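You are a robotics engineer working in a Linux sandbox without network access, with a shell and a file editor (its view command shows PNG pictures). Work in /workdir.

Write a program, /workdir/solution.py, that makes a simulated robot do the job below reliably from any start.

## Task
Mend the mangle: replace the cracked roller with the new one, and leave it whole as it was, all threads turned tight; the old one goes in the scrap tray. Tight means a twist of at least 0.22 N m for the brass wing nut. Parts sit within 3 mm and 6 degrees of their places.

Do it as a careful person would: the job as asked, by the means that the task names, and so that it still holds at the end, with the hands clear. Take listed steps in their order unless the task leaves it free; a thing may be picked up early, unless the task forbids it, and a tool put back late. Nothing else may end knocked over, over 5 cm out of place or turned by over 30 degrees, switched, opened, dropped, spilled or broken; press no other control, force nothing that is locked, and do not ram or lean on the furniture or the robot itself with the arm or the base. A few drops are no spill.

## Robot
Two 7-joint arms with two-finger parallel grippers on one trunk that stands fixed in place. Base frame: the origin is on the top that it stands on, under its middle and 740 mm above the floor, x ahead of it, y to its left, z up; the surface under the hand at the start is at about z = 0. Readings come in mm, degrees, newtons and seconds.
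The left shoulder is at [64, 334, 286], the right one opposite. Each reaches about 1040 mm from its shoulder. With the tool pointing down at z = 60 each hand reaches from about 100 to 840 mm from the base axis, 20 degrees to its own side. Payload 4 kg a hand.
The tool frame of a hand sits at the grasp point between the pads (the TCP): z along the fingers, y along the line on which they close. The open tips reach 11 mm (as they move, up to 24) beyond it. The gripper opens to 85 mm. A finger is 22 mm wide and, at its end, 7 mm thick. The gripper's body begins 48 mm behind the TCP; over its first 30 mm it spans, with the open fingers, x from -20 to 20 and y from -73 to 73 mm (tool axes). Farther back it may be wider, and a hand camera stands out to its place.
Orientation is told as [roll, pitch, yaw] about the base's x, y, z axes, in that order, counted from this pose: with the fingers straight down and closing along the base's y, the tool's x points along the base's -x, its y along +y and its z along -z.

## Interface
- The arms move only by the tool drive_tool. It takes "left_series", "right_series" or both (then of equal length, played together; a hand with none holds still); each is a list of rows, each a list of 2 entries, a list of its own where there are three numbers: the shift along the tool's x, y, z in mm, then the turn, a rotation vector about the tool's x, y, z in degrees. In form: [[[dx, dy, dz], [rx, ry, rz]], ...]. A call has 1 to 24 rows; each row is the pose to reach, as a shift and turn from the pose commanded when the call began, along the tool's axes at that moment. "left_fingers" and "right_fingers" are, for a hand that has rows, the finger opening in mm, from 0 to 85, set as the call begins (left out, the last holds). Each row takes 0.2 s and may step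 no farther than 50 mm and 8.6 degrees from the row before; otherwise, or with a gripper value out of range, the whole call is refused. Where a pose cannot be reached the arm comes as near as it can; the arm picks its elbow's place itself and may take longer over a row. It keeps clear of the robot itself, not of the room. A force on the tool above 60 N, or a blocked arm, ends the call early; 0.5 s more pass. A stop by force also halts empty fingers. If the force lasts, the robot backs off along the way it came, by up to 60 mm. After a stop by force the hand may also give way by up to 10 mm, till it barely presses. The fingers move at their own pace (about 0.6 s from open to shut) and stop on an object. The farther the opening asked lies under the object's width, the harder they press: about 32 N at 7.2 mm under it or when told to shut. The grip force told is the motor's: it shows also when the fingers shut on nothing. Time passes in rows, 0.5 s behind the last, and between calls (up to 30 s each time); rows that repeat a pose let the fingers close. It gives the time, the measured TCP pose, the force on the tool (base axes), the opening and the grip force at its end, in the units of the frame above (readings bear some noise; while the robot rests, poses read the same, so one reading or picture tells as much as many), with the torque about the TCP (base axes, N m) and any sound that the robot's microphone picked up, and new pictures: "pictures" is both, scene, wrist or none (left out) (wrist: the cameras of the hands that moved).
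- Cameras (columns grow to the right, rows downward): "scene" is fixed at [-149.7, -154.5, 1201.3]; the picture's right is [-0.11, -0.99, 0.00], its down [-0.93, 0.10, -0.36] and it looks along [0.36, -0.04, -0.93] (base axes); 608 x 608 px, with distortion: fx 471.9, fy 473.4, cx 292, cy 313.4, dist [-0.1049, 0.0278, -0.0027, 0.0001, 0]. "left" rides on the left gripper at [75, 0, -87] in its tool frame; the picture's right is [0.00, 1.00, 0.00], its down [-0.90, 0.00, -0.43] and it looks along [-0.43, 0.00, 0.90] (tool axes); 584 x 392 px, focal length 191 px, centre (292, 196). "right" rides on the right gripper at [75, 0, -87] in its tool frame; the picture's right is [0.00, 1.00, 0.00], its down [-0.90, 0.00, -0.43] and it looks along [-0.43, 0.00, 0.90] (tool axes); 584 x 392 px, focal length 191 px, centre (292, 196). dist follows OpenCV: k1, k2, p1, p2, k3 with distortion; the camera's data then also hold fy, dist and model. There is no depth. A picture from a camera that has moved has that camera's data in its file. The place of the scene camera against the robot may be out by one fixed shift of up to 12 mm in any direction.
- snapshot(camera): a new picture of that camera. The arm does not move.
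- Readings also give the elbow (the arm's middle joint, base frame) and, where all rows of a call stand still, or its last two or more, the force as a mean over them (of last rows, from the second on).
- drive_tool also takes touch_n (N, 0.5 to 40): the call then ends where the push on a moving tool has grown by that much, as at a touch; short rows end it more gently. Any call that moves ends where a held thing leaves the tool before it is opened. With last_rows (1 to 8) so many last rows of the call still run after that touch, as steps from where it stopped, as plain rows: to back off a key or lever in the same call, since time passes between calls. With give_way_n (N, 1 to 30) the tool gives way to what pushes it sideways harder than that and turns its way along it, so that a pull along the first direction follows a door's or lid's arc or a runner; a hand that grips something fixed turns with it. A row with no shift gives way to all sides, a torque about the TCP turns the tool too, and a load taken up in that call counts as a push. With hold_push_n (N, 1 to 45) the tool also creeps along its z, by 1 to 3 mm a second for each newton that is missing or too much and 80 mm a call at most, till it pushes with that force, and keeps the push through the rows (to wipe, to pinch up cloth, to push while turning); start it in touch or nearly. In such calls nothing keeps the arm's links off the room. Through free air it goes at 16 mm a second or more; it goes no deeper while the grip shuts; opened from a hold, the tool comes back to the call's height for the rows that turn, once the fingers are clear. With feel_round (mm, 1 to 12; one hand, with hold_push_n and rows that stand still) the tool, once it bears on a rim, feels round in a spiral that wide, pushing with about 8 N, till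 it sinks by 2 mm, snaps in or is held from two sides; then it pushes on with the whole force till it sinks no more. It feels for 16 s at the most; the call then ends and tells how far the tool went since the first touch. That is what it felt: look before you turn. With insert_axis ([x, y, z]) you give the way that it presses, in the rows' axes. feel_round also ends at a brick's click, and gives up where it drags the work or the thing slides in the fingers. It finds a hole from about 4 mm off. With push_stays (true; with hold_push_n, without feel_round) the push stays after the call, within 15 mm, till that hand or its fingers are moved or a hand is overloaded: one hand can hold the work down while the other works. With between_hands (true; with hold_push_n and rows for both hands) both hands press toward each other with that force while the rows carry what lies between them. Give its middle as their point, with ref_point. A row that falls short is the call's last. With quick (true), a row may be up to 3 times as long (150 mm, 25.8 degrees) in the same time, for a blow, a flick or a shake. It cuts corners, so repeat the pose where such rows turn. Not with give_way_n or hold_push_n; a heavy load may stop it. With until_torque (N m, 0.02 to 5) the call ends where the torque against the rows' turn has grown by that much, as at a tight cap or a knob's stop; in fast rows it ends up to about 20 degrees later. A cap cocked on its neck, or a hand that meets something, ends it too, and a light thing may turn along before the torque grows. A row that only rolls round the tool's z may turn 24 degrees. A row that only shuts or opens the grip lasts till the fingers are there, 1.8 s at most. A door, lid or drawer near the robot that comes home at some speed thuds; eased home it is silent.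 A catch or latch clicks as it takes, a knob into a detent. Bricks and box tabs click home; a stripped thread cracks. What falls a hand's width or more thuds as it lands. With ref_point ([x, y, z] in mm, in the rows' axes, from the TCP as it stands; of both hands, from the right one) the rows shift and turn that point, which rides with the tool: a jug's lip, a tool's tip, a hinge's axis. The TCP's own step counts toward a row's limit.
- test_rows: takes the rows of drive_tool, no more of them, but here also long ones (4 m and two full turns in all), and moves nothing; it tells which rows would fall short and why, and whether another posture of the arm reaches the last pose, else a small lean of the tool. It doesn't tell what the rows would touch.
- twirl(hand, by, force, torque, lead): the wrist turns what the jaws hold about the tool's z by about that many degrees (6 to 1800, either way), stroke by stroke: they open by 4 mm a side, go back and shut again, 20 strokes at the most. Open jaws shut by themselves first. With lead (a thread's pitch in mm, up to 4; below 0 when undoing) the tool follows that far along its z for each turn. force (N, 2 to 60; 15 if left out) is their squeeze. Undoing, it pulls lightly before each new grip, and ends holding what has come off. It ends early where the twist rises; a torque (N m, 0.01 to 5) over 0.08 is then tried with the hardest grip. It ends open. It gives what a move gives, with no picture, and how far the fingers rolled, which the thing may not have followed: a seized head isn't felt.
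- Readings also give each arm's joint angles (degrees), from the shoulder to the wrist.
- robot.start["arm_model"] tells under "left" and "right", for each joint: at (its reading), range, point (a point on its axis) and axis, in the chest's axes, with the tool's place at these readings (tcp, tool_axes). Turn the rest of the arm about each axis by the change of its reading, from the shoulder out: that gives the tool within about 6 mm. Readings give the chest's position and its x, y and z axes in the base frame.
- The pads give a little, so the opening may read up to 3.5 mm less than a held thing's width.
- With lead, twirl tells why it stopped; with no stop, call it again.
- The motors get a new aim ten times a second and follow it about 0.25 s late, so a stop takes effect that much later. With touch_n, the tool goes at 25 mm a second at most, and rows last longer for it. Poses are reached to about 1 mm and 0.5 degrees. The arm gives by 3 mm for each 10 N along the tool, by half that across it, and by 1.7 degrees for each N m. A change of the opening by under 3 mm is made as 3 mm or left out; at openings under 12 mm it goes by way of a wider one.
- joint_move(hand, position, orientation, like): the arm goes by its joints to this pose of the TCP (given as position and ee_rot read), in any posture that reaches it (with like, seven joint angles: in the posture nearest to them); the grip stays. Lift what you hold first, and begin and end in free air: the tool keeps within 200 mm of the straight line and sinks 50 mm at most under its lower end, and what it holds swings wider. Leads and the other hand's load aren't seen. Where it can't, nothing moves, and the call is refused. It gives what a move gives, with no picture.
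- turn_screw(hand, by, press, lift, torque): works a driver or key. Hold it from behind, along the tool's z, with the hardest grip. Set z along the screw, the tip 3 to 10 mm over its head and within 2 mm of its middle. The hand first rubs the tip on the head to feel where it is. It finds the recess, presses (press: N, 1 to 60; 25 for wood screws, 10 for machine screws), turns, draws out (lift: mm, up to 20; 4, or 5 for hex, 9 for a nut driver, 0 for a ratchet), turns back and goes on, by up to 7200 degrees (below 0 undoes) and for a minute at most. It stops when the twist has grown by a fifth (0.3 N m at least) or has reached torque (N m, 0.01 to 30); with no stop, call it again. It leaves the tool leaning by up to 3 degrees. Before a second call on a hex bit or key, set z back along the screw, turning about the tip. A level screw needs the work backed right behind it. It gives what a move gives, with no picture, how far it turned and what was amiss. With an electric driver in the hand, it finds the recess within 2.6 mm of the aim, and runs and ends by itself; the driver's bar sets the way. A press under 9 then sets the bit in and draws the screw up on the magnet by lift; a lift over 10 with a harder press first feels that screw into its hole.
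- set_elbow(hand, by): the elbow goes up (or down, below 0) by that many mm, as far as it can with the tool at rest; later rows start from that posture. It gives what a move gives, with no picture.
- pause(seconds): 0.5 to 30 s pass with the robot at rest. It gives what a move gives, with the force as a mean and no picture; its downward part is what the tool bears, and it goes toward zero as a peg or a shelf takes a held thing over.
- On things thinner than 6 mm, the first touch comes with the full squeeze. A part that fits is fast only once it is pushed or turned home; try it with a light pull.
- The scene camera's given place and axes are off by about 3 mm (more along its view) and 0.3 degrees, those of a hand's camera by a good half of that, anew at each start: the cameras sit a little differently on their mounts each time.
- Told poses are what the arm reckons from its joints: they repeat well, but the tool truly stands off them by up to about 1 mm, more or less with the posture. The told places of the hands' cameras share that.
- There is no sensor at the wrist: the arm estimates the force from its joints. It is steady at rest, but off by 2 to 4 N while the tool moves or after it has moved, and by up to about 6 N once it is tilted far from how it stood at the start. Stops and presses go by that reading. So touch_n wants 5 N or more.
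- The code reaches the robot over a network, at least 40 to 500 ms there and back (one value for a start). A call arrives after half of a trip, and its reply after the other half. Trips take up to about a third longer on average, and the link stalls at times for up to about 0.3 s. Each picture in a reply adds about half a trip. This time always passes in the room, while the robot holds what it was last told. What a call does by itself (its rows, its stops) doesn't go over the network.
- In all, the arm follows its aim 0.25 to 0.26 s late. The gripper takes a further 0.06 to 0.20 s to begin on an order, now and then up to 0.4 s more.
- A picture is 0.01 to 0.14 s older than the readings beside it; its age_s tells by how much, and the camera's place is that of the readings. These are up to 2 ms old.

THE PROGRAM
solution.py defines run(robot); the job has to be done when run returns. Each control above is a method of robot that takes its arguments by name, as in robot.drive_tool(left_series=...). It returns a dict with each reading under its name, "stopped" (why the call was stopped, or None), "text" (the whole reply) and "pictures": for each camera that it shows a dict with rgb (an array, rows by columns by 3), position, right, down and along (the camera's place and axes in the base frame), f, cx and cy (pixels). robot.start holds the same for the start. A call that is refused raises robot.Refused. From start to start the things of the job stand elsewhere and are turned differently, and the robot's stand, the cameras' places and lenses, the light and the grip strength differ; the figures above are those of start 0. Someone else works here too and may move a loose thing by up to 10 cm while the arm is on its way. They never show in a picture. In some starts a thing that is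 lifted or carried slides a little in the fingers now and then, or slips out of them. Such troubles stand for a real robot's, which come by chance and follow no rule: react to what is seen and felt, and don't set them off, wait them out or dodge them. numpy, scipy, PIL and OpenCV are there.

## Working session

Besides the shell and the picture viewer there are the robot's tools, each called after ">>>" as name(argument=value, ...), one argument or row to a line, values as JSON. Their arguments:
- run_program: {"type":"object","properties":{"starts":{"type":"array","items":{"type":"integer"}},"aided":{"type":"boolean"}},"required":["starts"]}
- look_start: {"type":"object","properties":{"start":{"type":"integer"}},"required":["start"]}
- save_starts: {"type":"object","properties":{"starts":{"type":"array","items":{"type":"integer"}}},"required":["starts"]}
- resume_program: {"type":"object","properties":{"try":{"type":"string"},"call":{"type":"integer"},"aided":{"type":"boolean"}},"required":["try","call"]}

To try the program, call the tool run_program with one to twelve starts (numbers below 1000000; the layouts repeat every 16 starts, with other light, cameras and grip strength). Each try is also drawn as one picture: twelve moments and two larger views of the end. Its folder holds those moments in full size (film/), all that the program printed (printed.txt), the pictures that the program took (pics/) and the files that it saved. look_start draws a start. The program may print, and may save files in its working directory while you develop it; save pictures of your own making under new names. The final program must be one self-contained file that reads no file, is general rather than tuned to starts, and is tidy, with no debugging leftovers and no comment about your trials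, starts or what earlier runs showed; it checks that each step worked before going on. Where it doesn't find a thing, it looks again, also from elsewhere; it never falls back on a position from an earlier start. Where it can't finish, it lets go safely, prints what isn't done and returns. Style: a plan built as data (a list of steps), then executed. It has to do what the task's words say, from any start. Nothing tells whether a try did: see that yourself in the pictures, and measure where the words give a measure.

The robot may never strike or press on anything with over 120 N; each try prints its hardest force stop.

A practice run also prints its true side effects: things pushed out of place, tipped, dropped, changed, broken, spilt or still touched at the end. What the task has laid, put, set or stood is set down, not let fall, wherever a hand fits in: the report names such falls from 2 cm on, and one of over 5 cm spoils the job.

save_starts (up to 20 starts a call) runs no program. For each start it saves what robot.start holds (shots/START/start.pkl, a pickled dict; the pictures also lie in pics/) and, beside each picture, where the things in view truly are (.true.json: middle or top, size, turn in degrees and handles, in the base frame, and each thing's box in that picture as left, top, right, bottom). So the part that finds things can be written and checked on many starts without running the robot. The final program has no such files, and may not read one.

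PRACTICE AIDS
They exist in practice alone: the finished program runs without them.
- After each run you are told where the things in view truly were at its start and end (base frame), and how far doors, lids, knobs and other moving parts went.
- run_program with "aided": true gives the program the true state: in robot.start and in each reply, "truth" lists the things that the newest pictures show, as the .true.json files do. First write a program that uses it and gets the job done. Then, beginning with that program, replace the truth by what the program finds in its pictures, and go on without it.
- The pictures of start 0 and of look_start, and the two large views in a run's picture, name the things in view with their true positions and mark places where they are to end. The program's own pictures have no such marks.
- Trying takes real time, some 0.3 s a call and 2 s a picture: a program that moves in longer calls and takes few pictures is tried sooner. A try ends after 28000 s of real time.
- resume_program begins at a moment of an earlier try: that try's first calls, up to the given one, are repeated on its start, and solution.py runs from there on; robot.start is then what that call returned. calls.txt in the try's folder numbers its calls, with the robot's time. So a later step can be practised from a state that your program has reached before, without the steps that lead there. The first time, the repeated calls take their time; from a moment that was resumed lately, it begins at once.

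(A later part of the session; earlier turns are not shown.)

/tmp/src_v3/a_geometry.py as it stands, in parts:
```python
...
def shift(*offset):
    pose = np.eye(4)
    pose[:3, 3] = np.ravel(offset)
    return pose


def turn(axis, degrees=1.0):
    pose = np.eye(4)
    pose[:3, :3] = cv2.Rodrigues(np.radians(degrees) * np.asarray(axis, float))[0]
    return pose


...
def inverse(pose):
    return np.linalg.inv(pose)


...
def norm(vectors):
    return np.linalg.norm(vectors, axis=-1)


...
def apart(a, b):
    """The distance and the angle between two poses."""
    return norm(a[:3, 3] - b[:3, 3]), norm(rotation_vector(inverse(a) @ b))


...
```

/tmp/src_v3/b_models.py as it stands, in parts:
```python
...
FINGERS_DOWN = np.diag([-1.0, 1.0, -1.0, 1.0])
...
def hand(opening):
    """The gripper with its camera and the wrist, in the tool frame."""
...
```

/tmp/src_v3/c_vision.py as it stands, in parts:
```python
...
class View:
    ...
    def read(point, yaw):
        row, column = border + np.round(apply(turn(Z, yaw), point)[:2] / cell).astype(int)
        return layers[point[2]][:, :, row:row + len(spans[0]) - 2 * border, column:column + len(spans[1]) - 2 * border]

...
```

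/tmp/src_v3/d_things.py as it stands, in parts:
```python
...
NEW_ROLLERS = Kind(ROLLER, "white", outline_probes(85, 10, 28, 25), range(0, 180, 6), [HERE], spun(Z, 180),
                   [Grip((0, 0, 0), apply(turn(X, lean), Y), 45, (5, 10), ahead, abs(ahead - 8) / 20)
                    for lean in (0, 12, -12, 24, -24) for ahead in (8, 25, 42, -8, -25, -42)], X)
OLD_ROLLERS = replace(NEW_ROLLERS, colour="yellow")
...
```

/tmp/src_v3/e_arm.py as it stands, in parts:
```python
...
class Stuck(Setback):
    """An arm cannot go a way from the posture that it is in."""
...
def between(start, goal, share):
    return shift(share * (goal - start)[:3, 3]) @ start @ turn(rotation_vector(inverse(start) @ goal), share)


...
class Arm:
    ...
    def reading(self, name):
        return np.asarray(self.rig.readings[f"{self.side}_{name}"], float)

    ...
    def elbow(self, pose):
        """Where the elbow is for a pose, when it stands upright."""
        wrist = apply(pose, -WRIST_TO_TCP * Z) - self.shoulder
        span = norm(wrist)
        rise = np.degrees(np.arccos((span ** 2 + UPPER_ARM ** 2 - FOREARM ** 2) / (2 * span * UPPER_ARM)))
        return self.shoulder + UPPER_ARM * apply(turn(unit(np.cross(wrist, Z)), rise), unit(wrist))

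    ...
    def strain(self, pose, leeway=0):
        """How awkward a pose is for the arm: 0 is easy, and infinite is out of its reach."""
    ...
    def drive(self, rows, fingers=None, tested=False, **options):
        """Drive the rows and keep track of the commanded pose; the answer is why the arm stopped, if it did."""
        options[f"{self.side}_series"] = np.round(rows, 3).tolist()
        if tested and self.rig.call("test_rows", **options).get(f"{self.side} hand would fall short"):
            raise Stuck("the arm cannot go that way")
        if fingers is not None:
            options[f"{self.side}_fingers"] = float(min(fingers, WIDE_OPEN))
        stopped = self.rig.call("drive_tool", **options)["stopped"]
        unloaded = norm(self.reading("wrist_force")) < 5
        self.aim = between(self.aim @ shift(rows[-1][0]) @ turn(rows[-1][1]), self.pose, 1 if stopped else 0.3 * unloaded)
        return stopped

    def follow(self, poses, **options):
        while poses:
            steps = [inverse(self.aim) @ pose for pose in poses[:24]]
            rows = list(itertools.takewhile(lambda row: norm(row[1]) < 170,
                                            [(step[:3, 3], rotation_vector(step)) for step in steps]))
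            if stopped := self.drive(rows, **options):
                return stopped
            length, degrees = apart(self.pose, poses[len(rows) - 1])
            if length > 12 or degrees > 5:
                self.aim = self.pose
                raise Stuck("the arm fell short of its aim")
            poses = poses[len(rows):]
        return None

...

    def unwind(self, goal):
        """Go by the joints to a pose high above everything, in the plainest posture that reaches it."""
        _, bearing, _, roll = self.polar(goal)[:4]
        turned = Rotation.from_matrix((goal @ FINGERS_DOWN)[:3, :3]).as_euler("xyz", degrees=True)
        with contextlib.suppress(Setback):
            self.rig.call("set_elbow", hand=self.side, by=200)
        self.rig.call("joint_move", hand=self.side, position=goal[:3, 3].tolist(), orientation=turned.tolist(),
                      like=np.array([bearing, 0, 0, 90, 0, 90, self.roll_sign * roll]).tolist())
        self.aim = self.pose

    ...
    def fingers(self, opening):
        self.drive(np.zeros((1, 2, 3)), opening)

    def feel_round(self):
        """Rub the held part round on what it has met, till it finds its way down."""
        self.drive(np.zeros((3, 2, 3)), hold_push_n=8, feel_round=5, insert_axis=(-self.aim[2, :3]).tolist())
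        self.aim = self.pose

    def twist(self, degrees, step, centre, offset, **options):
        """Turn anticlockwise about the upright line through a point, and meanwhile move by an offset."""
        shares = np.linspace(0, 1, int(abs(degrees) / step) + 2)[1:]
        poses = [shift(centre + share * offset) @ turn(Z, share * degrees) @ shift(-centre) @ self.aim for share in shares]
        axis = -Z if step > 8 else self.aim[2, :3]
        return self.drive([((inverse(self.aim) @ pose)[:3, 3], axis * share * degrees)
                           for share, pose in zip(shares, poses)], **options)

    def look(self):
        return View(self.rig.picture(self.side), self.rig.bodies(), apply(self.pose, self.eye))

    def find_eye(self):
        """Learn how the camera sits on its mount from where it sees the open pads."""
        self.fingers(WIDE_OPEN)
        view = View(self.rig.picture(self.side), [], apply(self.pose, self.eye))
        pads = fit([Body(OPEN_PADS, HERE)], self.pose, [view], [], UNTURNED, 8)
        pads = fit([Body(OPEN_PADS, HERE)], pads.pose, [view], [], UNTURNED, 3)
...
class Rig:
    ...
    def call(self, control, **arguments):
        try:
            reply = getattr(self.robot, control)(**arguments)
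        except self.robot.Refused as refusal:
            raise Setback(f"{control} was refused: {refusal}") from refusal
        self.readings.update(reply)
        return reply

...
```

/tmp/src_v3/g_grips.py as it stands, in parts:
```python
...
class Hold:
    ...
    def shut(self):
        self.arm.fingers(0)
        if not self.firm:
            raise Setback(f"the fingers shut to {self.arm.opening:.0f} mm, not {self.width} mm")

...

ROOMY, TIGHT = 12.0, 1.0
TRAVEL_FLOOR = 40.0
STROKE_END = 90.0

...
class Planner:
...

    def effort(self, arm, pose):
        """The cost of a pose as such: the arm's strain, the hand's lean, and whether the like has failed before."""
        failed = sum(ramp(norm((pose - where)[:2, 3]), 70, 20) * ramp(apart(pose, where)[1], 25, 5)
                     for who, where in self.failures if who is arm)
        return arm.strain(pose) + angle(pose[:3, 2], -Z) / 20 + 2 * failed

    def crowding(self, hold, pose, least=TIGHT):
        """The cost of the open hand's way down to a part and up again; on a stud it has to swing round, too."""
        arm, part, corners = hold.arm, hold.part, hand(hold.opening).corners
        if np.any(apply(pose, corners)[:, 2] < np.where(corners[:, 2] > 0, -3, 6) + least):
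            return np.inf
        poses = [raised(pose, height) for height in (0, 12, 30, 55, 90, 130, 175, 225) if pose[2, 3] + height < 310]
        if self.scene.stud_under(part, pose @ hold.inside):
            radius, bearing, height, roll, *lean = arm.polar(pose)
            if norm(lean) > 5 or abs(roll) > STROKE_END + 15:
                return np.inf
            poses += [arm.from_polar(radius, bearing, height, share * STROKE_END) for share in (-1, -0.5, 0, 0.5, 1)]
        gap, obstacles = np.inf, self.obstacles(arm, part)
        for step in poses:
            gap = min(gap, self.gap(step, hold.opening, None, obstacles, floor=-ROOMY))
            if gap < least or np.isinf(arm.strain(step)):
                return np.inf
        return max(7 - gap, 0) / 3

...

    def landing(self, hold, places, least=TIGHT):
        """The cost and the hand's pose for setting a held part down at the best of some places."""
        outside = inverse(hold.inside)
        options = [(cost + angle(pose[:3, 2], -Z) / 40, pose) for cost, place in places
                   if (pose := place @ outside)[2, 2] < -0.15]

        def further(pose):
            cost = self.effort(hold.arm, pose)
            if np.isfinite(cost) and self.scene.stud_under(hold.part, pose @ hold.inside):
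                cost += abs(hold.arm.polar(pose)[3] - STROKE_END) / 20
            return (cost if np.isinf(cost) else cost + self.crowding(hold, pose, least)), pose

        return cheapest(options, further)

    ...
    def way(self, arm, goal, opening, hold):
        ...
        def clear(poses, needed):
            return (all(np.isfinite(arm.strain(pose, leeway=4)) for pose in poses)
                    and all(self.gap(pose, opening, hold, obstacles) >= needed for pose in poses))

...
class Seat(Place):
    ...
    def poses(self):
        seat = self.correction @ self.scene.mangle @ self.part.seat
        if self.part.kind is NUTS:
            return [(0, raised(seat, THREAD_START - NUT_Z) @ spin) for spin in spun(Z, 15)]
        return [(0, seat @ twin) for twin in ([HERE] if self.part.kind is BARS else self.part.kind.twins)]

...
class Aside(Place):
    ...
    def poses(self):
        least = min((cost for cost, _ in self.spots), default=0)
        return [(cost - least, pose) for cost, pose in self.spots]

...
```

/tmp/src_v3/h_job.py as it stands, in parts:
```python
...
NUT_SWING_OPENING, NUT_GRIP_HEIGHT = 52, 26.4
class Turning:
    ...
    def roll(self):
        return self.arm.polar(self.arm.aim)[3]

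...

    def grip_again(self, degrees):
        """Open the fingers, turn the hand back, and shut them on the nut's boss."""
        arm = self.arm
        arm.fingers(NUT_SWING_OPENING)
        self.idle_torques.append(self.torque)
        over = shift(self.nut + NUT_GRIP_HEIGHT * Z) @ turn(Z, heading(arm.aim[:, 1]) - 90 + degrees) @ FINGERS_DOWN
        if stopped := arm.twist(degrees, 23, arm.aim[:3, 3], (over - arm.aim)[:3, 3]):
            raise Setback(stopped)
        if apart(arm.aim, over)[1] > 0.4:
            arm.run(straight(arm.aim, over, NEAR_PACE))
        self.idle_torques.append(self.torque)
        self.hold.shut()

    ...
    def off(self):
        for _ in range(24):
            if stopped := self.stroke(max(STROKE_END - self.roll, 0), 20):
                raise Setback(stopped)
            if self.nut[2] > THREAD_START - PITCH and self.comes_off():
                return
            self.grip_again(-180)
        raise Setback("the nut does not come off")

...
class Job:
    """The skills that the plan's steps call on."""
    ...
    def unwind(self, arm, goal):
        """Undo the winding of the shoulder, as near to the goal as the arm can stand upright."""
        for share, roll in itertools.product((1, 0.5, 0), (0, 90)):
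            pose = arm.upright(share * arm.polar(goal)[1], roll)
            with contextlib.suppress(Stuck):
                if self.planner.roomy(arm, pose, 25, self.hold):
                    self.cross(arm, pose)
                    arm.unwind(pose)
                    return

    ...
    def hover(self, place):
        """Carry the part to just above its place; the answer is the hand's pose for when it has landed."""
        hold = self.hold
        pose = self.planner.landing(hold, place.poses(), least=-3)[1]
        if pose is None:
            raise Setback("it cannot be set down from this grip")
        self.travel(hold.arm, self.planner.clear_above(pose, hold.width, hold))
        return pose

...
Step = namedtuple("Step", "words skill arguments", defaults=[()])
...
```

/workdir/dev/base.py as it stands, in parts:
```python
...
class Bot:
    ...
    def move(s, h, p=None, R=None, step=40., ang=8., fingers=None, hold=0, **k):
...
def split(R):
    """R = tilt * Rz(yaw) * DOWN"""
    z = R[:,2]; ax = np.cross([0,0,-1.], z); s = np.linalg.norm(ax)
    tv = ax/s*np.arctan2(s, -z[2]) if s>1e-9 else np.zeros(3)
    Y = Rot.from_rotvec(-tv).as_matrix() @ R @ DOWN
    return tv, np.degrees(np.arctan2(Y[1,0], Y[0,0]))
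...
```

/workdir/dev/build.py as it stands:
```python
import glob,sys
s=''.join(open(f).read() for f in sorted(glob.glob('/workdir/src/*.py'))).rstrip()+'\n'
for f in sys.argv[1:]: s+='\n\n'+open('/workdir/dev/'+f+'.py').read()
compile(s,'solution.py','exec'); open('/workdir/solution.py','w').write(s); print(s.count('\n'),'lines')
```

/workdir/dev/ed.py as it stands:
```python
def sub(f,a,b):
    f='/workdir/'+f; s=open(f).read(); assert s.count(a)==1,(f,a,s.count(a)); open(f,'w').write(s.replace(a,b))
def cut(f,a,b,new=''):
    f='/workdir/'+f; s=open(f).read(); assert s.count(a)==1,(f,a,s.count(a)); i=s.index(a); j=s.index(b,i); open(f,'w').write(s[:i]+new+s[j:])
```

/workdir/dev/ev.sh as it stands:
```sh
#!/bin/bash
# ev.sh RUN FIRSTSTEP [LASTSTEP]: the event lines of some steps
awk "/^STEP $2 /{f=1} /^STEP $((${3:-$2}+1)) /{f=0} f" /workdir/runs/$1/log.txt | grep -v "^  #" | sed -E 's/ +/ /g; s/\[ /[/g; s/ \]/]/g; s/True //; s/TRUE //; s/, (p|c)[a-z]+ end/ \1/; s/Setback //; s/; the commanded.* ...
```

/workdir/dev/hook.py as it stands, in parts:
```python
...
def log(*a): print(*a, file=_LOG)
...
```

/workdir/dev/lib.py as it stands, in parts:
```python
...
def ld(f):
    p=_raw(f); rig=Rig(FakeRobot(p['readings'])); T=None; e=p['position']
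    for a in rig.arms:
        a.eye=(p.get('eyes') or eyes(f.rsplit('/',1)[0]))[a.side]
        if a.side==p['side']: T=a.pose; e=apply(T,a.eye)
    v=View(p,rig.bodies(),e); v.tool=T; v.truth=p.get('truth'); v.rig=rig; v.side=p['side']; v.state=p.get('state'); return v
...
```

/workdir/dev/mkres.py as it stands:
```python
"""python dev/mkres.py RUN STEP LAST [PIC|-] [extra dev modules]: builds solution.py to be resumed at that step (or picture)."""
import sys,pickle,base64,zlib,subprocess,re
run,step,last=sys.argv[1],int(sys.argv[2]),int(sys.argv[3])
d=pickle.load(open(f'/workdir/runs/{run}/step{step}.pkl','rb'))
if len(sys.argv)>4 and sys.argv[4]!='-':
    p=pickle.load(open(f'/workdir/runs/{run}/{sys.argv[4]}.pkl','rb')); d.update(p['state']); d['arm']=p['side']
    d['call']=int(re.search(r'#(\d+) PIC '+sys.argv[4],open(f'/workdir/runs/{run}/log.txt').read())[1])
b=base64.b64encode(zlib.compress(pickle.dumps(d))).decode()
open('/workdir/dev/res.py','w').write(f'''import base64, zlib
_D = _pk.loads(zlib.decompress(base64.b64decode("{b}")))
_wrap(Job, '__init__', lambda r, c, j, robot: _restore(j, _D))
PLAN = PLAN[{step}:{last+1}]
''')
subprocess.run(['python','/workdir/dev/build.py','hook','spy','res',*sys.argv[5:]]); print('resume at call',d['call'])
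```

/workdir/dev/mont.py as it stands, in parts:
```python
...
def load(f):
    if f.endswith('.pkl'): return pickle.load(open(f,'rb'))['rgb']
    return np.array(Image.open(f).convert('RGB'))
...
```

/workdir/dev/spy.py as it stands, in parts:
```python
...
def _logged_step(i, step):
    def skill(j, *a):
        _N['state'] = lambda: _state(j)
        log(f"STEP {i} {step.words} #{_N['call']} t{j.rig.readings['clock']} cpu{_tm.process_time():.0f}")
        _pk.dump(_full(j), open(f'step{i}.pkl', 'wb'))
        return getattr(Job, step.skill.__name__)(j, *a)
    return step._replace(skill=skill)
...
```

```bash
cd /workdir && cat > /tmp/e1.py <<'EOF'
exec(open('/workdir/dev/ed.py').read())
A='src/e_arm.py'
sub(A,'''        unloaded = norm(self.reading("wrist_force")) < 5
        self.aim = between(self.aim @ shift(rows[-1][0]) @ turn(rows[-1][1]), self.pose, 1 if stopped else 0.3 * unloaded)
        return stopped
''','''        goal, unloaded = self.aim @ shift(rows[-1][0]) @ turn(rows[-1][1]), norm(self.reading("wrist_force")) < 5
        short = np.any(np.greater(apart(self.pose, goal), (12, 5)))
        self.aim = between(goal, self.pose, 1 if stopped or short else 0.3 * unloaded)
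        if short and not stopped:
            raise Stuck("the arm fell short of its aim")
        return stopped
''')
sub(A,'''            length, degrees = apart(self.pose, poses[len(rows) - 1])
            if length > 12 or degrees > 5:
                self.aim = self.pose
                raise Stuck("the arm fell short of its aim")
''','')
sub(A,'''    def unwind(self, goal):
''','''    def raise_elbow(self):
        """Stand the elbow up if it has sunk to one side, where the hand has less room to roll."""
        if self.reading("elbow")[2] < self.elbow(self.pose)[2] - 45:
            with contextlib.suppress(Setback):
                self.rig.call("set_elbow", hand=self.side, by=200)

    def unwind(self, goal):
''')
sub(A,'''        with contextlib.suppress(Setback):
            self.rig.call("set_elbow", hand=self.side, by=200)
        self.rig.call("joint_move"''','''        self.raise_elbow()
        self.rig.call("joint_move"''')
sub(A,'''        self.drive(np.zeros((3, 2, 3)), hold_push_n=8, feel_round=5, insert_axis=(-self.aim[2, :3]).tolist())
''','''        with contextlib.suppress(Stuck):
            self.drive(np.zeros((3, 2, 3)), hold_push_n=8, feel_round=5, insert_axis=(-self.aim[2, :3]).tolist())
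''')
J='src/h_job.py'
sub(J,'''    def grip_again(self, degrees):
''','''    def idle(self):
        """While the fingers are off the nut: right the elbow, and note what the torque reads with no load."""
        self.arm.raise_elbow()
        self.idle_torques.append(self.torque)

    def grip_again(self, degrees):
''')
sub(J,'''        arm.fingers(NUT_SWING_OPENING)
        self.idle_torques.append(self.torque)
''','''        arm.fingers(NUT_SWING_OPENING)
        self.idle()
''')
sub(J,'''        self.idle_torques.append(self.torque)
        self.hold.shut()
''','''        self.idle()
        self.hold.shut()
''')
sub(J,'least=-3)','leeway=LEEWAY)')
G='src/g_grips.py'
sub(G,'''ROOMY, TIGHT = 12.0, 1.0
''','''ROOMY, TIGHT = 12.0, 1.0
LEEWAY = 4.0  # allowed once a part is in the hand, as it never sits there quite as planned
''')
sub(G,'def effort(self, arm, pose):','def effort(self, arm, pose, leeway=0):')
sub(G,'return arm.strain(pose) + angle','return arm.strain(pose, leeway) + angle')
sub(G,'def crowding(self, hold, pose, least=TIGHT):','def crowding(self, hold, pose, leeway=0):')
sub(G,'''        arm, part, corners = hold.arm, hold.part, hand(hold.opening).corners
''','''        arm, part, corners, least = hold.arm, hold.part, hand(hold.opening).corners, TIGHT - leeway
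''')
sub(G,'np.isinf(arm.strain(step))','np.isinf(arm.strain(step, leeway))')
sub(G,'def landing(self, hold, places, least=TIGHT):','def landing(self, hold, places, leeway=0):')
sub(G,'cost = self.effort(hold.arm, pose)\n','cost = self.effort(hold.arm, pose, leeway)\n')
sub(G,'self.crowding(hold, pose, least))','self.crowding(hold, pose, leeway))')
sub(G,'arm.strain(pose, leeway=4)','arm.strain(pose, LEEWAY + 1)')
sub('src/d_things.py','''ahead, abs(ahead - 8) / 20)
                    for lean in (0, 12, -12, 24, -24) for''','''ahead, ((ahead - 4) / 25) ** 2)
                    for lean in range(-36, 37, 12) for''')
EOF
python /tmp/e1.py && python dev/build.py && (python dev/mock.py 1 > /tmp/m1.txt 2>&1 & python dev/t_plan.py 0 6 8 9 2>&1 | grep -E "==|new|cra|Err" ; wait; tail -3 /tmp/m1.txt)
```

```text
1731 lines
== 0 [0, -70]
newe Se l 119 r 65 [193 -57 34][343 106 -13 9] -> [ 246 -205 137][258 46 -7 7] c0.7 up124 100 h258 4.5s
    rig,S,pl=setup(s); busy=None; print('==',s,[round(a.polar(a.aim)[1]) for a in rig.arms])
FileNotFoundError: [Errno 2] No such file or directory: '/workdir/runs/011_start6/v003.pkl'
The mangle is mended.
512 calls 1066 s
```

```bash
cd /workdir && cat > /tmp/el.py <<'EOF'
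exec(open('/workdir/dev/lib.py').read())
import re
for run in sorted(glob.glob('/workdir/runs/018_*')):
    name=run.split('/')[-1]; v=ld(f'{name}/v001'); out=[]; cur=[]
    for l in open(run+'/log.txt'):
        if l.startswith('STEP') and cur: out.append(f'{max(cur):.0f}/{np.mean(np.array(cur)>45):.1f}'); cur=[]
        m=re.match(r'\s+#\d+ drive (.) (fingers|twist)<grip_again.* p(\[.*?\]) r(\[.*?\]).* ez(\d+)',l)
        if m:
            a=v.rig.arms[m[1]=='r']; T=shift(eval(m[3])); T[:3,:3]=Rotation.from_euler('xyz',eval(m[4]),degrees=True).as_matrix()
            cur.append(a.elbow(T@FINGERS_DOWN)[2]-int(m[5]))
    print(name,out)
EOF
python /tmp/el.py; grep -l "high 67.5\|high 59.8" runs/018_*/log.txt
```

```text
018_start16 ['113/0.7', '32/0.0', '169/0.5', '134/0.1']
018_start17 ['159/0.5', '32/0.0', '177/0.5', '128/0.3']
018_start18 ['35/0.0', '105/0.5', '182/0.5', '164/0.5']
018_start19 ['1/0.0', '140/0.5', '175/0.1', '120/0.5']
018_start21 ['34/0.0', '91/0.5', '172/0.5', '117/0.5']
018_start22 ['130/0.7', '70/0.3', '183/0.5', '133/0.4']
018_start23 ['145/0.5', '33/0.0', '166/0.4', '134/0.1']
018_start24 ['155/0.5', '61/0.4', '176/0.5', '126/0.5']
018_start25 ['86/0.5', '28/0.0']
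018_start26 ['134/0.7', '101/0.5', '180/0.5', '125/0.3']
018_start28 ['117/0.9', '156/0.5', '175/0.1', '100/0.9']
018_start29 ['149/0.5', '134/0.5', '181/0.5', '109/0.2']
runs/018_start17/log.txt
runs/018_start23/log.txt
```

```bash
cd /workdir && cat > /tmp/e2.py <<'EOF'
exec(open('/workdir/dev/ed.py').read())
A='src/e_arm.py'; J='src/h_job.py'
cut(A,'    def raise_elbow(self):','    def unwind(','''    def raise_elbow(self):
        with contextlib.suppress(Setback):
            self.rig.call("set_elbow", hand=self.side, by=200)

''')
cut(A,'    def twist(','    def look(self)','''    def twist(self, degrees, step, centre, offset, **options):
        """Turn anticlockwise about the upright line through a point, and meanwhile move by an offset.

        With the elbow off to one side the hand may stop short; the elbow is then stood up for the next move.
        """
        shares = np.linspace(0, 1, int(abs(degrees) / step) + 2)[1:]
        poses = [shift(centre + share * offset) @ turn(Z, share * degrees) @ shift(-centre) @ self.aim for share in shares]
        axis = -Z if step > 8 else self.aim[2, :3]
        try:
            return self.drive([((inverse(self.aim) @ pose)[:3, 3], axis * share * degrees)
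                               for share, pose in zip(shares, poses)], **options)
        except Stuck:
            self.raise_elbow()
            return None

''')
cut(J,'    def idle(self):','    def grip_again(')
sub(J,'''        arm.fingers(NUT_SWING_OPENING)
        self.idle()
''','''        arm.fingers(NUT_SWING_OPENING)
        self.idle_torques.append(self.torque)
''')
sub(J,'''        self.idle()
        self.hold.shut()
''','''        self.idle_torques.append(self.torque)
        self.hold.shut()
''')
sub(J,'''            self.grip_again(-180)
''','''            if self.roll > STROKE_END - 10:
                self.grip_again(-180)
''')
EOF
python /tmp/e2.py && python dev/mkres.py 018_start25 18 19; for r in 17 23; do grep -n -B8 -A6 "high 67.5\|high 59.8" runs/018_start$r/log.txt | cut -c1-215 | sed -E 's/ q\[[^]]*\]//'; echo; done
```

```text
1836 lines
resume at call 592
646-  #548 drive l cross<travel<hover n9 t982.9 p[9.8,-149.5,253.1] r[0.1,0.0,-179.2] F[0.1,0.4,-4.4] Tz-0.06 w32.1 g31.9 ez662 
647-  #549 test left cross<travel<hover every row is in reach
648-  #550 drive l cross<travel<hover n13 t986.4 p[194.9,-68.1,254.8] r[0.3,0.0,89.9] F[-0.6,0.4,-2.1] Tz-0.05 w32.1 g31.5 ez686 
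649-  #551 PIC v076 left picture<look<put
650-HOLD q0.54 slid0.55 d[-0.8  0.4  0.9] r[ 0.   0.  -0.2] 
651-STUDS [0. 0.]
652-  #552 drive l cross<travel<hover n1 t987.8 p[195.6,-69.3,255.7] r[0.3,0.0,90.0] F[0.4,-0.7,-2.4] Tz-0.06 w32.1 g31.9 ez685 
653-  #553 drive l rise<lower<put n24 t993.4 p[195.4,-68.2,229.0] r[0.0,0.0,90.0] F[-0.2,0.8,-2.8] Tz-0.08 w32.1 g31.1 ez682 stopped in row 24 (left hand): the force on the tool changed by as 
654:LOWER block, plain end high 67.5 off [0.4 0.7]
655-  #554 drive l feel_round<put<bring n3 t1016.7 p[194.9,-66.3,159.9] r[-0.1,0.3,88.2] F[1.3,-3.5,3.9] Tz-0.07 w32.1 g31.4 ez669 the left tool went since the first touch: [-0.5, 1.8, -0.9]
656-  #555 drive l rise<lower<put n15 t1018.5 p[194.5,-66.2,159.8] r[-0.2,0.4,88.2] F[-0.6,-0.3,-2.1] Tz-0.05 w32.1 g31.8 ez669 stopped in row 5 (left hand): the force on the tool changed by 
657-LOWER block, plain end high -1.7 off [-0.5  2.7]
658-  #556 drive l fingers<withdraw<put n1 t1019.6 p[194.6,-66.3,159.9] r[-0.2,0.4,88.2] F[-0.1,0.8,-0.2] Tz-0.04 w51.7 g0.0 ez669 
659-  #557 drive l rise<withdraw<put n4 t1021.1 p[194.9,-66.3,182.8] r[-0.2,0.5,88.2] F[0.2,0.7,-1.1] Tz-0.03 w51.7 g0.0 ez675 
660-  #558 test left cross<travel<inspect every row is in reach

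571-HOLD q0.4 slid0.53 d[-4.5  0.1  5.9] r[-0.1 -6.3  1. ] 
572-STUDS [ 0.9 -0.6]
573-  #487 drive r cross<travel<hover n1 t836.4 p[194.3,-70.3,274.6] r[-0.2,4.5,-89.7] F[-0.3,1.1,-2.2] Tz0.04 w32.9 g45.4 ez690 
574-  #488 drive r cross<travel<hover n1 t837.3 p[195.5,-70.8,274.4] r[0.2,10.5,-88.8] F[-1.3,2.1,-2.8] Tz-0.05 w32.9 g44.8 ez684 
575-  #489 drive r cross<travel<hover n1 t838.1 p[195.6,-71.8,259.5] r[0.1,10.6,-88.8] F[0.2,1.6,-1.1] Tz0.08 w32.9 g45.3 ez681 
576-  #490 drive r rise<lower<put n24 t843.6 p[194.7,-70.8,232.1] r[-0.1,10.5,-88.8] F[-3.4,1.3,0.0] Tz0.14 w32.9 g44.4 ez686 
577-  #491 drive r rise<lower<put n1 t844.5 p[194.4,-71.5,231.4] r[0.1,10.9,-88.7] F[-2.1,2.7,-1.2] Tz0.19 w32.9 g44.9 ez686 
578-  #492 drive r rise<lower<put n13 t845.8 p[194.7,-71.6,225.6] r[0.2,10.9,-88.7] F[-0.5,1.5,-3.2] Tz0.01 w32.4 g44.7 ez687 stopped in row 4 (right hand): the force on the tool changed 
579:LOWER block, plain end high 59.8 off [-0.8 -0.5]
580-  #493 drive r feel_round<put<bring n3 t868.7 p[193.7,-71.2,163.5] r[0.9,10.8,-92.2] F[12.2,5.1,4.1] Tz-0.01 w31.9 g44.7 ez695 the right tool went since the first touch: [-1.2, -0.2, -
581-  #494 drive r rise<lower<put n15 t870.0 p[193.7,-71.6,163.6] r[0.9,10.7,-92.2] F[1.4,1.8,-1.4] Tz0.03 w31.9 g44.8 ez695 stopped in row 4 (right hand): the force on the tool changed by
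582-LOWER block, plain end high -2.2 off [-1.8 -0.5]
583-  #495 drive r fingers<withdraw<put n1 t871.3 p[193.7,-71.1,163.6] r[0.9,10.7,-92.2] F[0.0,2.1,1.2] Tz0.07 w52.8 g0.0 ez695 
584-  #496 drive r rise<withdraw<put n4 t872.8 p[193.4,-70.8,185.7] r[0.9,10.7,-92.2] F[-2.2,0.8,-1.9] Tz-0.13 w52.8 g0.2 ez698 
585-  #497 test right cross<travel<inspect every row is in reach
```

>>> resume_program(
  try="018_start25",
  call=592,
)

```text
start 25: the program ran to its end; ended at 1498 s after 160 calls; force stops 0; side effects: none; picture: runs/020_start25/film.png
truly, at the start (base frame, mm): new roller middle [203.0, -2.0, 23.0], turned 180.0 degrees; pressure bar middle [195.0, -200.0, 186.0], turned -90.0 degrees; bearing block middle [195.0, -69.0, 137.0], turned 90.0 degrees; bearing block middle [195.0, -331.0, 137.0], turned -90.0 degrees; brass wing nut middle [195.0, -59.0, 204.0], turned -90.0 degrees; brass wing nut middle [195.0, -341.0, 204.0], turned -90.0 degrees; cracked roller middle [195.0, -200.0, 126.0], turned -90.0 degrees; mangle scrap top [120.0, -560.0, 4.0], turned -90.0 degrees; mangle leaflet middle [449.0, 200.0, 133.0], turned -90.0 degrees; table mangle crank middle [195.0, -233.0, 74.0], turned to 0.0 degrees (shut 0.0, open 360.0)
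truly, at the end (base frame, mm): new roller middle [194.0, -202.0, 126.0], turned -90.0 degrees; pressure bar middle [195.0, -201.0, 186.0], turned -90.0 degrees; bearing block middle [195.0, -70.0, 137.0], turned 90.0 degrees; bearing block middle [194.0, -331.0, 137.0], turned -90.0 degrees; brass wing nut middle [195.0, -59.0, 204.0], turned 106.0 degrees; brass wing nut middle [195.0, -341.0, 204.0], turned -87.0 degrees; cracked roller middle [122.0, -562.0, 26.0], turned 180.0 degrees; mangle scrap top [120.0, -560.0, 4.0], turned -90.0 degrees; table mangle crank middle [195.0, -233.0, 74.0], turned to 0.0 degrees (shut 0.0, open 360.0); roller rest middle [155.0, 125.0, 6.0], turned -90.0 degrees; mangle leaflet middle [449.0, 200.0, 133.0], turned -90.0 degrees
truly, parts that move: table mangle crank turns from 0 (shut) to 360 (open) degrees: 0 at the start, 0 to 0 on the way, 0 at the end
The mangle is mended.
```

```bash
cd /workdir && bash dev/ev.sh 020_start25 18 19; grep -B2 -A3 "set_e" runs/020_start25/log.txt | cut -c1-230 | head -30
```

```text
STEP 18 refit the wing nut c #592 t1141.8 cpu1
ID wing nut c q0.62 max0.65 n6 [329.9 -450.7 -1.] yaw -120.0 tilt 0.7 
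TAKE wing nut c right w15 [330.1 -450.9 26.5] polar [298.8 -24.4 26.5 62. 0.3 0.6] #598
PUT wing nut c Seat #603
HOLD q0.51 slid0.51 d[1. -0.2 0.] r[0. -0. 0.4] 
STUDS [-0.7 0.3]
LOWER wing nut c high 0.7 off [0.5 -0.6]
TIGHT [194.8 -341. 194.] T0.68 idle0.13 w15.2 strokes 13
ID wing nut c q0.54 max0.54 n22 [195. -341.9 194.] yaw -87.4 tilt 0.0 
STEP 19 refit the wing nut p #671 t1309.9 cpu7
ID wing nut p q0.57 max0.66 n6 [370.4 -130.5 1.5] yaw 149.9 tilt 0.0 
TAKE wing nut p right w15 [370.4 -130.5 27.9] polar [368.9 32.8 27.9 -40.3 0. -0.] #677
PUT wing nut p Seat #682
HOLD q0.55 slid0.55 d[-0.4 -0.2 0.1] r[0. 0. 0.3] 
STUDS [-0.1 -0.2]
LOWER wing nut p high 1.4 off [-0.3 0.9]
TIGHT [195.1 -58.8 194.] T0.77 idle0.14 w15.2 strokes 13
ID wing nut p q0.5 max0.5 n17 [194.5 -59.2 194.] yaw 106.2 tilt 0.0 
```

```bash
cd /workdir && cat > dev/rep.py <<'EOF'
PLAN = [_logged_step(30 + i, Step("nut", Job.bring, ["wing nut, crank end", P])) for i, P in enumerate([Seat, Aside] * 3 + [Seat])]
EOF
python dev/mkres.py 018_start25 18 18 - rep
```

```text
1839 lines
resume at call 592
```

>>> resume_program(
  try="018_start25",
  call=592,
)

```text
start 25: the program ran to its end; ended at 2314 s after 576 calls; force stops 0; side effects: none; picture: runs/021_start25/film.png
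truly, at the start (base frame, mm): new roller middle [203.0, -2.0, 23.0], turned 180.0 degrees; pressure bar middle [195.0, -200.0, 186.0], turned -90.0 degrees; bearing block middle [195.0, -69.0, 137.0], turned 90.0 degrees; bearing block middle [195.0, -331.0, 137.0], turned -90.0 degrees; brass wing nut middle [195.0, -59.0, 204.0], turned -90.0 degrees; brass wing nut middle [195.0, -341.0, 204.0], turned -90.0 degrees; cracked roller middle [195.0, -200.0, 126.0], turned -90.0 degrees; mangle scrap top [120.0, -560.0, 4.0], turned -90.0 degrees; mangle leaflet middle [449.0, 200.0, 133.0], turned -90.0 degrees; table mangle crank middle [195.0, -233.0, 74.0], turned to 0.0 degrees (shut 0.0, open 360.0)
truly, at the end (base frame, mm): new roller middle [194.0, -202.0, 126.0], turned -90.0 degrees; pressure bar middle [195.0, -201.0, 186.0], turned -90.0 degrees; bearing block middle [195.0, -70.0, 137.0], turned 90.0 degrees; coil spring middle [194.0, -58.0, 163.0], turned -122.0 degrees; bearing block middle [194.0, -331.0, 137.0], turned -90.0 degrees; brass wing nut middle [371.0, -131.0, 11.0], turned -30.0 degrees; brass wing nut middle [195.0, -341.0, 204.0], turned 89.0 degrees; cracked roller middle [122.0, -562.0, 26.0], turned 180.0 degrees; mangle scrap top [120.0, -560.0, 4.0], turned -90.0 degrees; table mangle crank middle [195.0, -233.0, 74.0], turned to 0.0 degrees (shut 0.0, open 360.0); scrap tray middle [120.0, -560.0, 14.0], turned -90.0 degrees; scrubbing brush middle [490.0, -620.0, 21.0], turned -75.0 degrees
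truly, parts that move: table mangle crank turns from 0 (shut) to 360 (open) degrees: 0 at the start, 0 to 0 on the way, 0 at the end
Trying again with the wing nut, crank end: stopped in row 17 (right hand): the held thing left the tool; the commanded pose is now the measured one
The mangle is mended.
```

```bash
cd /workdir && grep -E "^(STEP|TIGHT|OFF|LOWER|!!)" runs/021_start25/log.txt | cut -c1-120; grep -B1 -A2 "set_e" runs/021_start25/log.txt | cut -c1-190 | head -24
```

```text
STEP 30 nut #592 t1141.8 cpu0
LOWER wing nut, crank end high 0.8 off [ 0.2 -1.1]
TIGHT True [ 194.8 -340.9  194. ] T0.77 idle0.10 w15.2 strokes 13
STEP 31 nut #676 t1312.4 cpu6
OFF [ 195.  -341.2  201.6] strokes 14
LOWER wing nut, crank end high -0.1 off [-0.1  0.2]
STEP 32 nut #762 t1485.2 cpu11
LOWER wing nut, crank end high 1.6 off [0.6 0.7]
TIGHT True [ 195.5 -340.7  194. ] T0.65 idle0.14 w15.2 strokes 13
STEP 33 nut #842 t1649.1 cpu17
OFF [ 195.4 -340.9  201.6] strokes 14
LOWER wing nut, crank end high 0.4 off [ 0.4 -0.4]
STEP 34 nut #928 t1821.5 cpu25
LOWER wing nut, crank end high 1.4 off [0.1 0.2]
TIGHT True [ 195.5 -340.9  194. ] T0.59 idle0.08 w15.2 strokes 13
STEP 35 nut #1012 t1996.8 cpu31
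OFF [ 195.4 -340.9  201.5] strokes 13
!! put: Setback stopped in row 17 (right hand): the held thing left the tool; the commanded pose is now the measured one
STEP 36 nut #1087 t2146.1 cpu36
LOWER wing nut, crank end high 0.7 off [0.6 0.6]
TIGHT True [ 195.3 -341.   194. ] T0.64 idle0.18 w15.2 strokes 13
  #647 drive r twist<grip_again<on n8 t1256.3 p[194.5,-340.7,222.2] r[0.1,-0.2,-113.4] F[-0.1,-0.8,-0.2] Tz0.17 w52.1 g0.0 q[-67,-28,-35,137,-16,67,109] ez657 
  #648 set_e r raise_elbow<twist<grip_again n0 t1258.0 p[194.5,-340.7,222.1] r[0.0,-0.2,-113.5] F[-0.6,-0.2,0.2] Tz0.21 w52.1 g0.1 q[-50,-23,-27,137,-11,64,96] ez672 
  #649 drive r grip_again<on<put n4 t1259.5 p[194.9,-341.0,222.2] r[0.1,0.3,-94.8] F[-0.9,0.7,0.4] Tz0.1 w52.1 g0.0 q[-42,-22,-22,138,-9,63,111] ez676 
  #650 drive r fingers<shut<grip_again n1 t1261.0 p[194.7,-340.9,222.2] r[0.1,0.2,-94.8] F[-1.5,0.8,0.5] Tz0.08 w14.9 g33.9 q[-42,-22,-22,138,-9,63,111] ez676 
--
  #827 drive r twist<grip_again<on n8 t1629.7 p[195.7,-341.1,220.6] r[0.3,-0.2,-112.3] F[-0.3,-0.3,0.3] Tz0.18 w52.1 g0.1 q[-66,56,-138,138,34,91,-19] ez525 
  #828 set_e r raise_elbow<twist<grip_again n0 t1630.8 p[195.6,-341.1,220.6] r[0.3,-0.3,-112.5] F[-0.3,-0.2,0.2] Tz0.17 w52.1 g0.1 q[-66,56,-138,138,34,90,-19] ez526 
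  #829 drive r grip_again<on<put n4 t1632.8 p[194.9,-340.7,220.4] r[-0.1,0.1,-95.7] F[0.2,1.1,1.1] Tz0.11 w52.1 g0.0 q[-55,63,-143,138,32,98,-16] ez482 
  #830 drive r fingers<shut<grip_again n1 t1634.5 p[195.5,-340.6,220.2] r[0.0,0.0,-95.8] F[2.7,0.3,0.9] Tz0.15 w14.9 g33.7 q[-55,63,-143,138,33,98,-16] ez482 
--
  #1148 drive r twist<grip_again<on n8 t2281.9 p[195.6,-341.0,221.2] r[0.0,0.0,-112.6] F[0.2,0.3,0.5] Tz0.19 w52.1 g0.1 q[-66,56,-138,137,34,91,-19] ez524 
  #1149 set_e r raise_elbow<twist<grip_again n0 t2283.1 p[195.5,-341.1,221.2] r[0.1,0.0,-112.9] F[0.7,0.3,0.7] Tz0.19 w52.1 g0.0 q[-67,56,-138,137,34,91,-20] ez524 
  #1150 drive r grip_again<on<put n4 t2285.2 p[195.0,-341.2,221.4] r[0.2,-0.1,-95.1] F[-0.3,-0.5,-0.9] Tz0.15 w52.1 g0.0 q[-55,63,-144,138,32,98,-16] ez482 
  #1151 drive r fingers<shut<grip_again n1 t2286.6 p[195.3,-341.3,221.4] r[0.2,-0.1,-95.2] F[1.4,-0.4,-0.4] Tz0.12 w14.9 g34.0 q[-55,63,-144,138,32,98,-16] ez482 
```

```bash
cd /workdir && python dev/build.py hook spy && (python dev/mock.py 9 0.02 > /tmp/m1.txt 2>&1 & python dev/mock.py 0 > /tmp/m2.txt 2>&1; wait; tail -n 3 /tmp/m1.txt /tmp/m2.txt | cut -c1-200)
```

```text
1830 lines
==> /tmp/m1.txt <==
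Trying again with the spring, plain end: left the tool
The mangle is mended.
528 calls 1101 s

==> /tmp/m2.txt <==
The mangle is mended.
513 calls 1078 s
```

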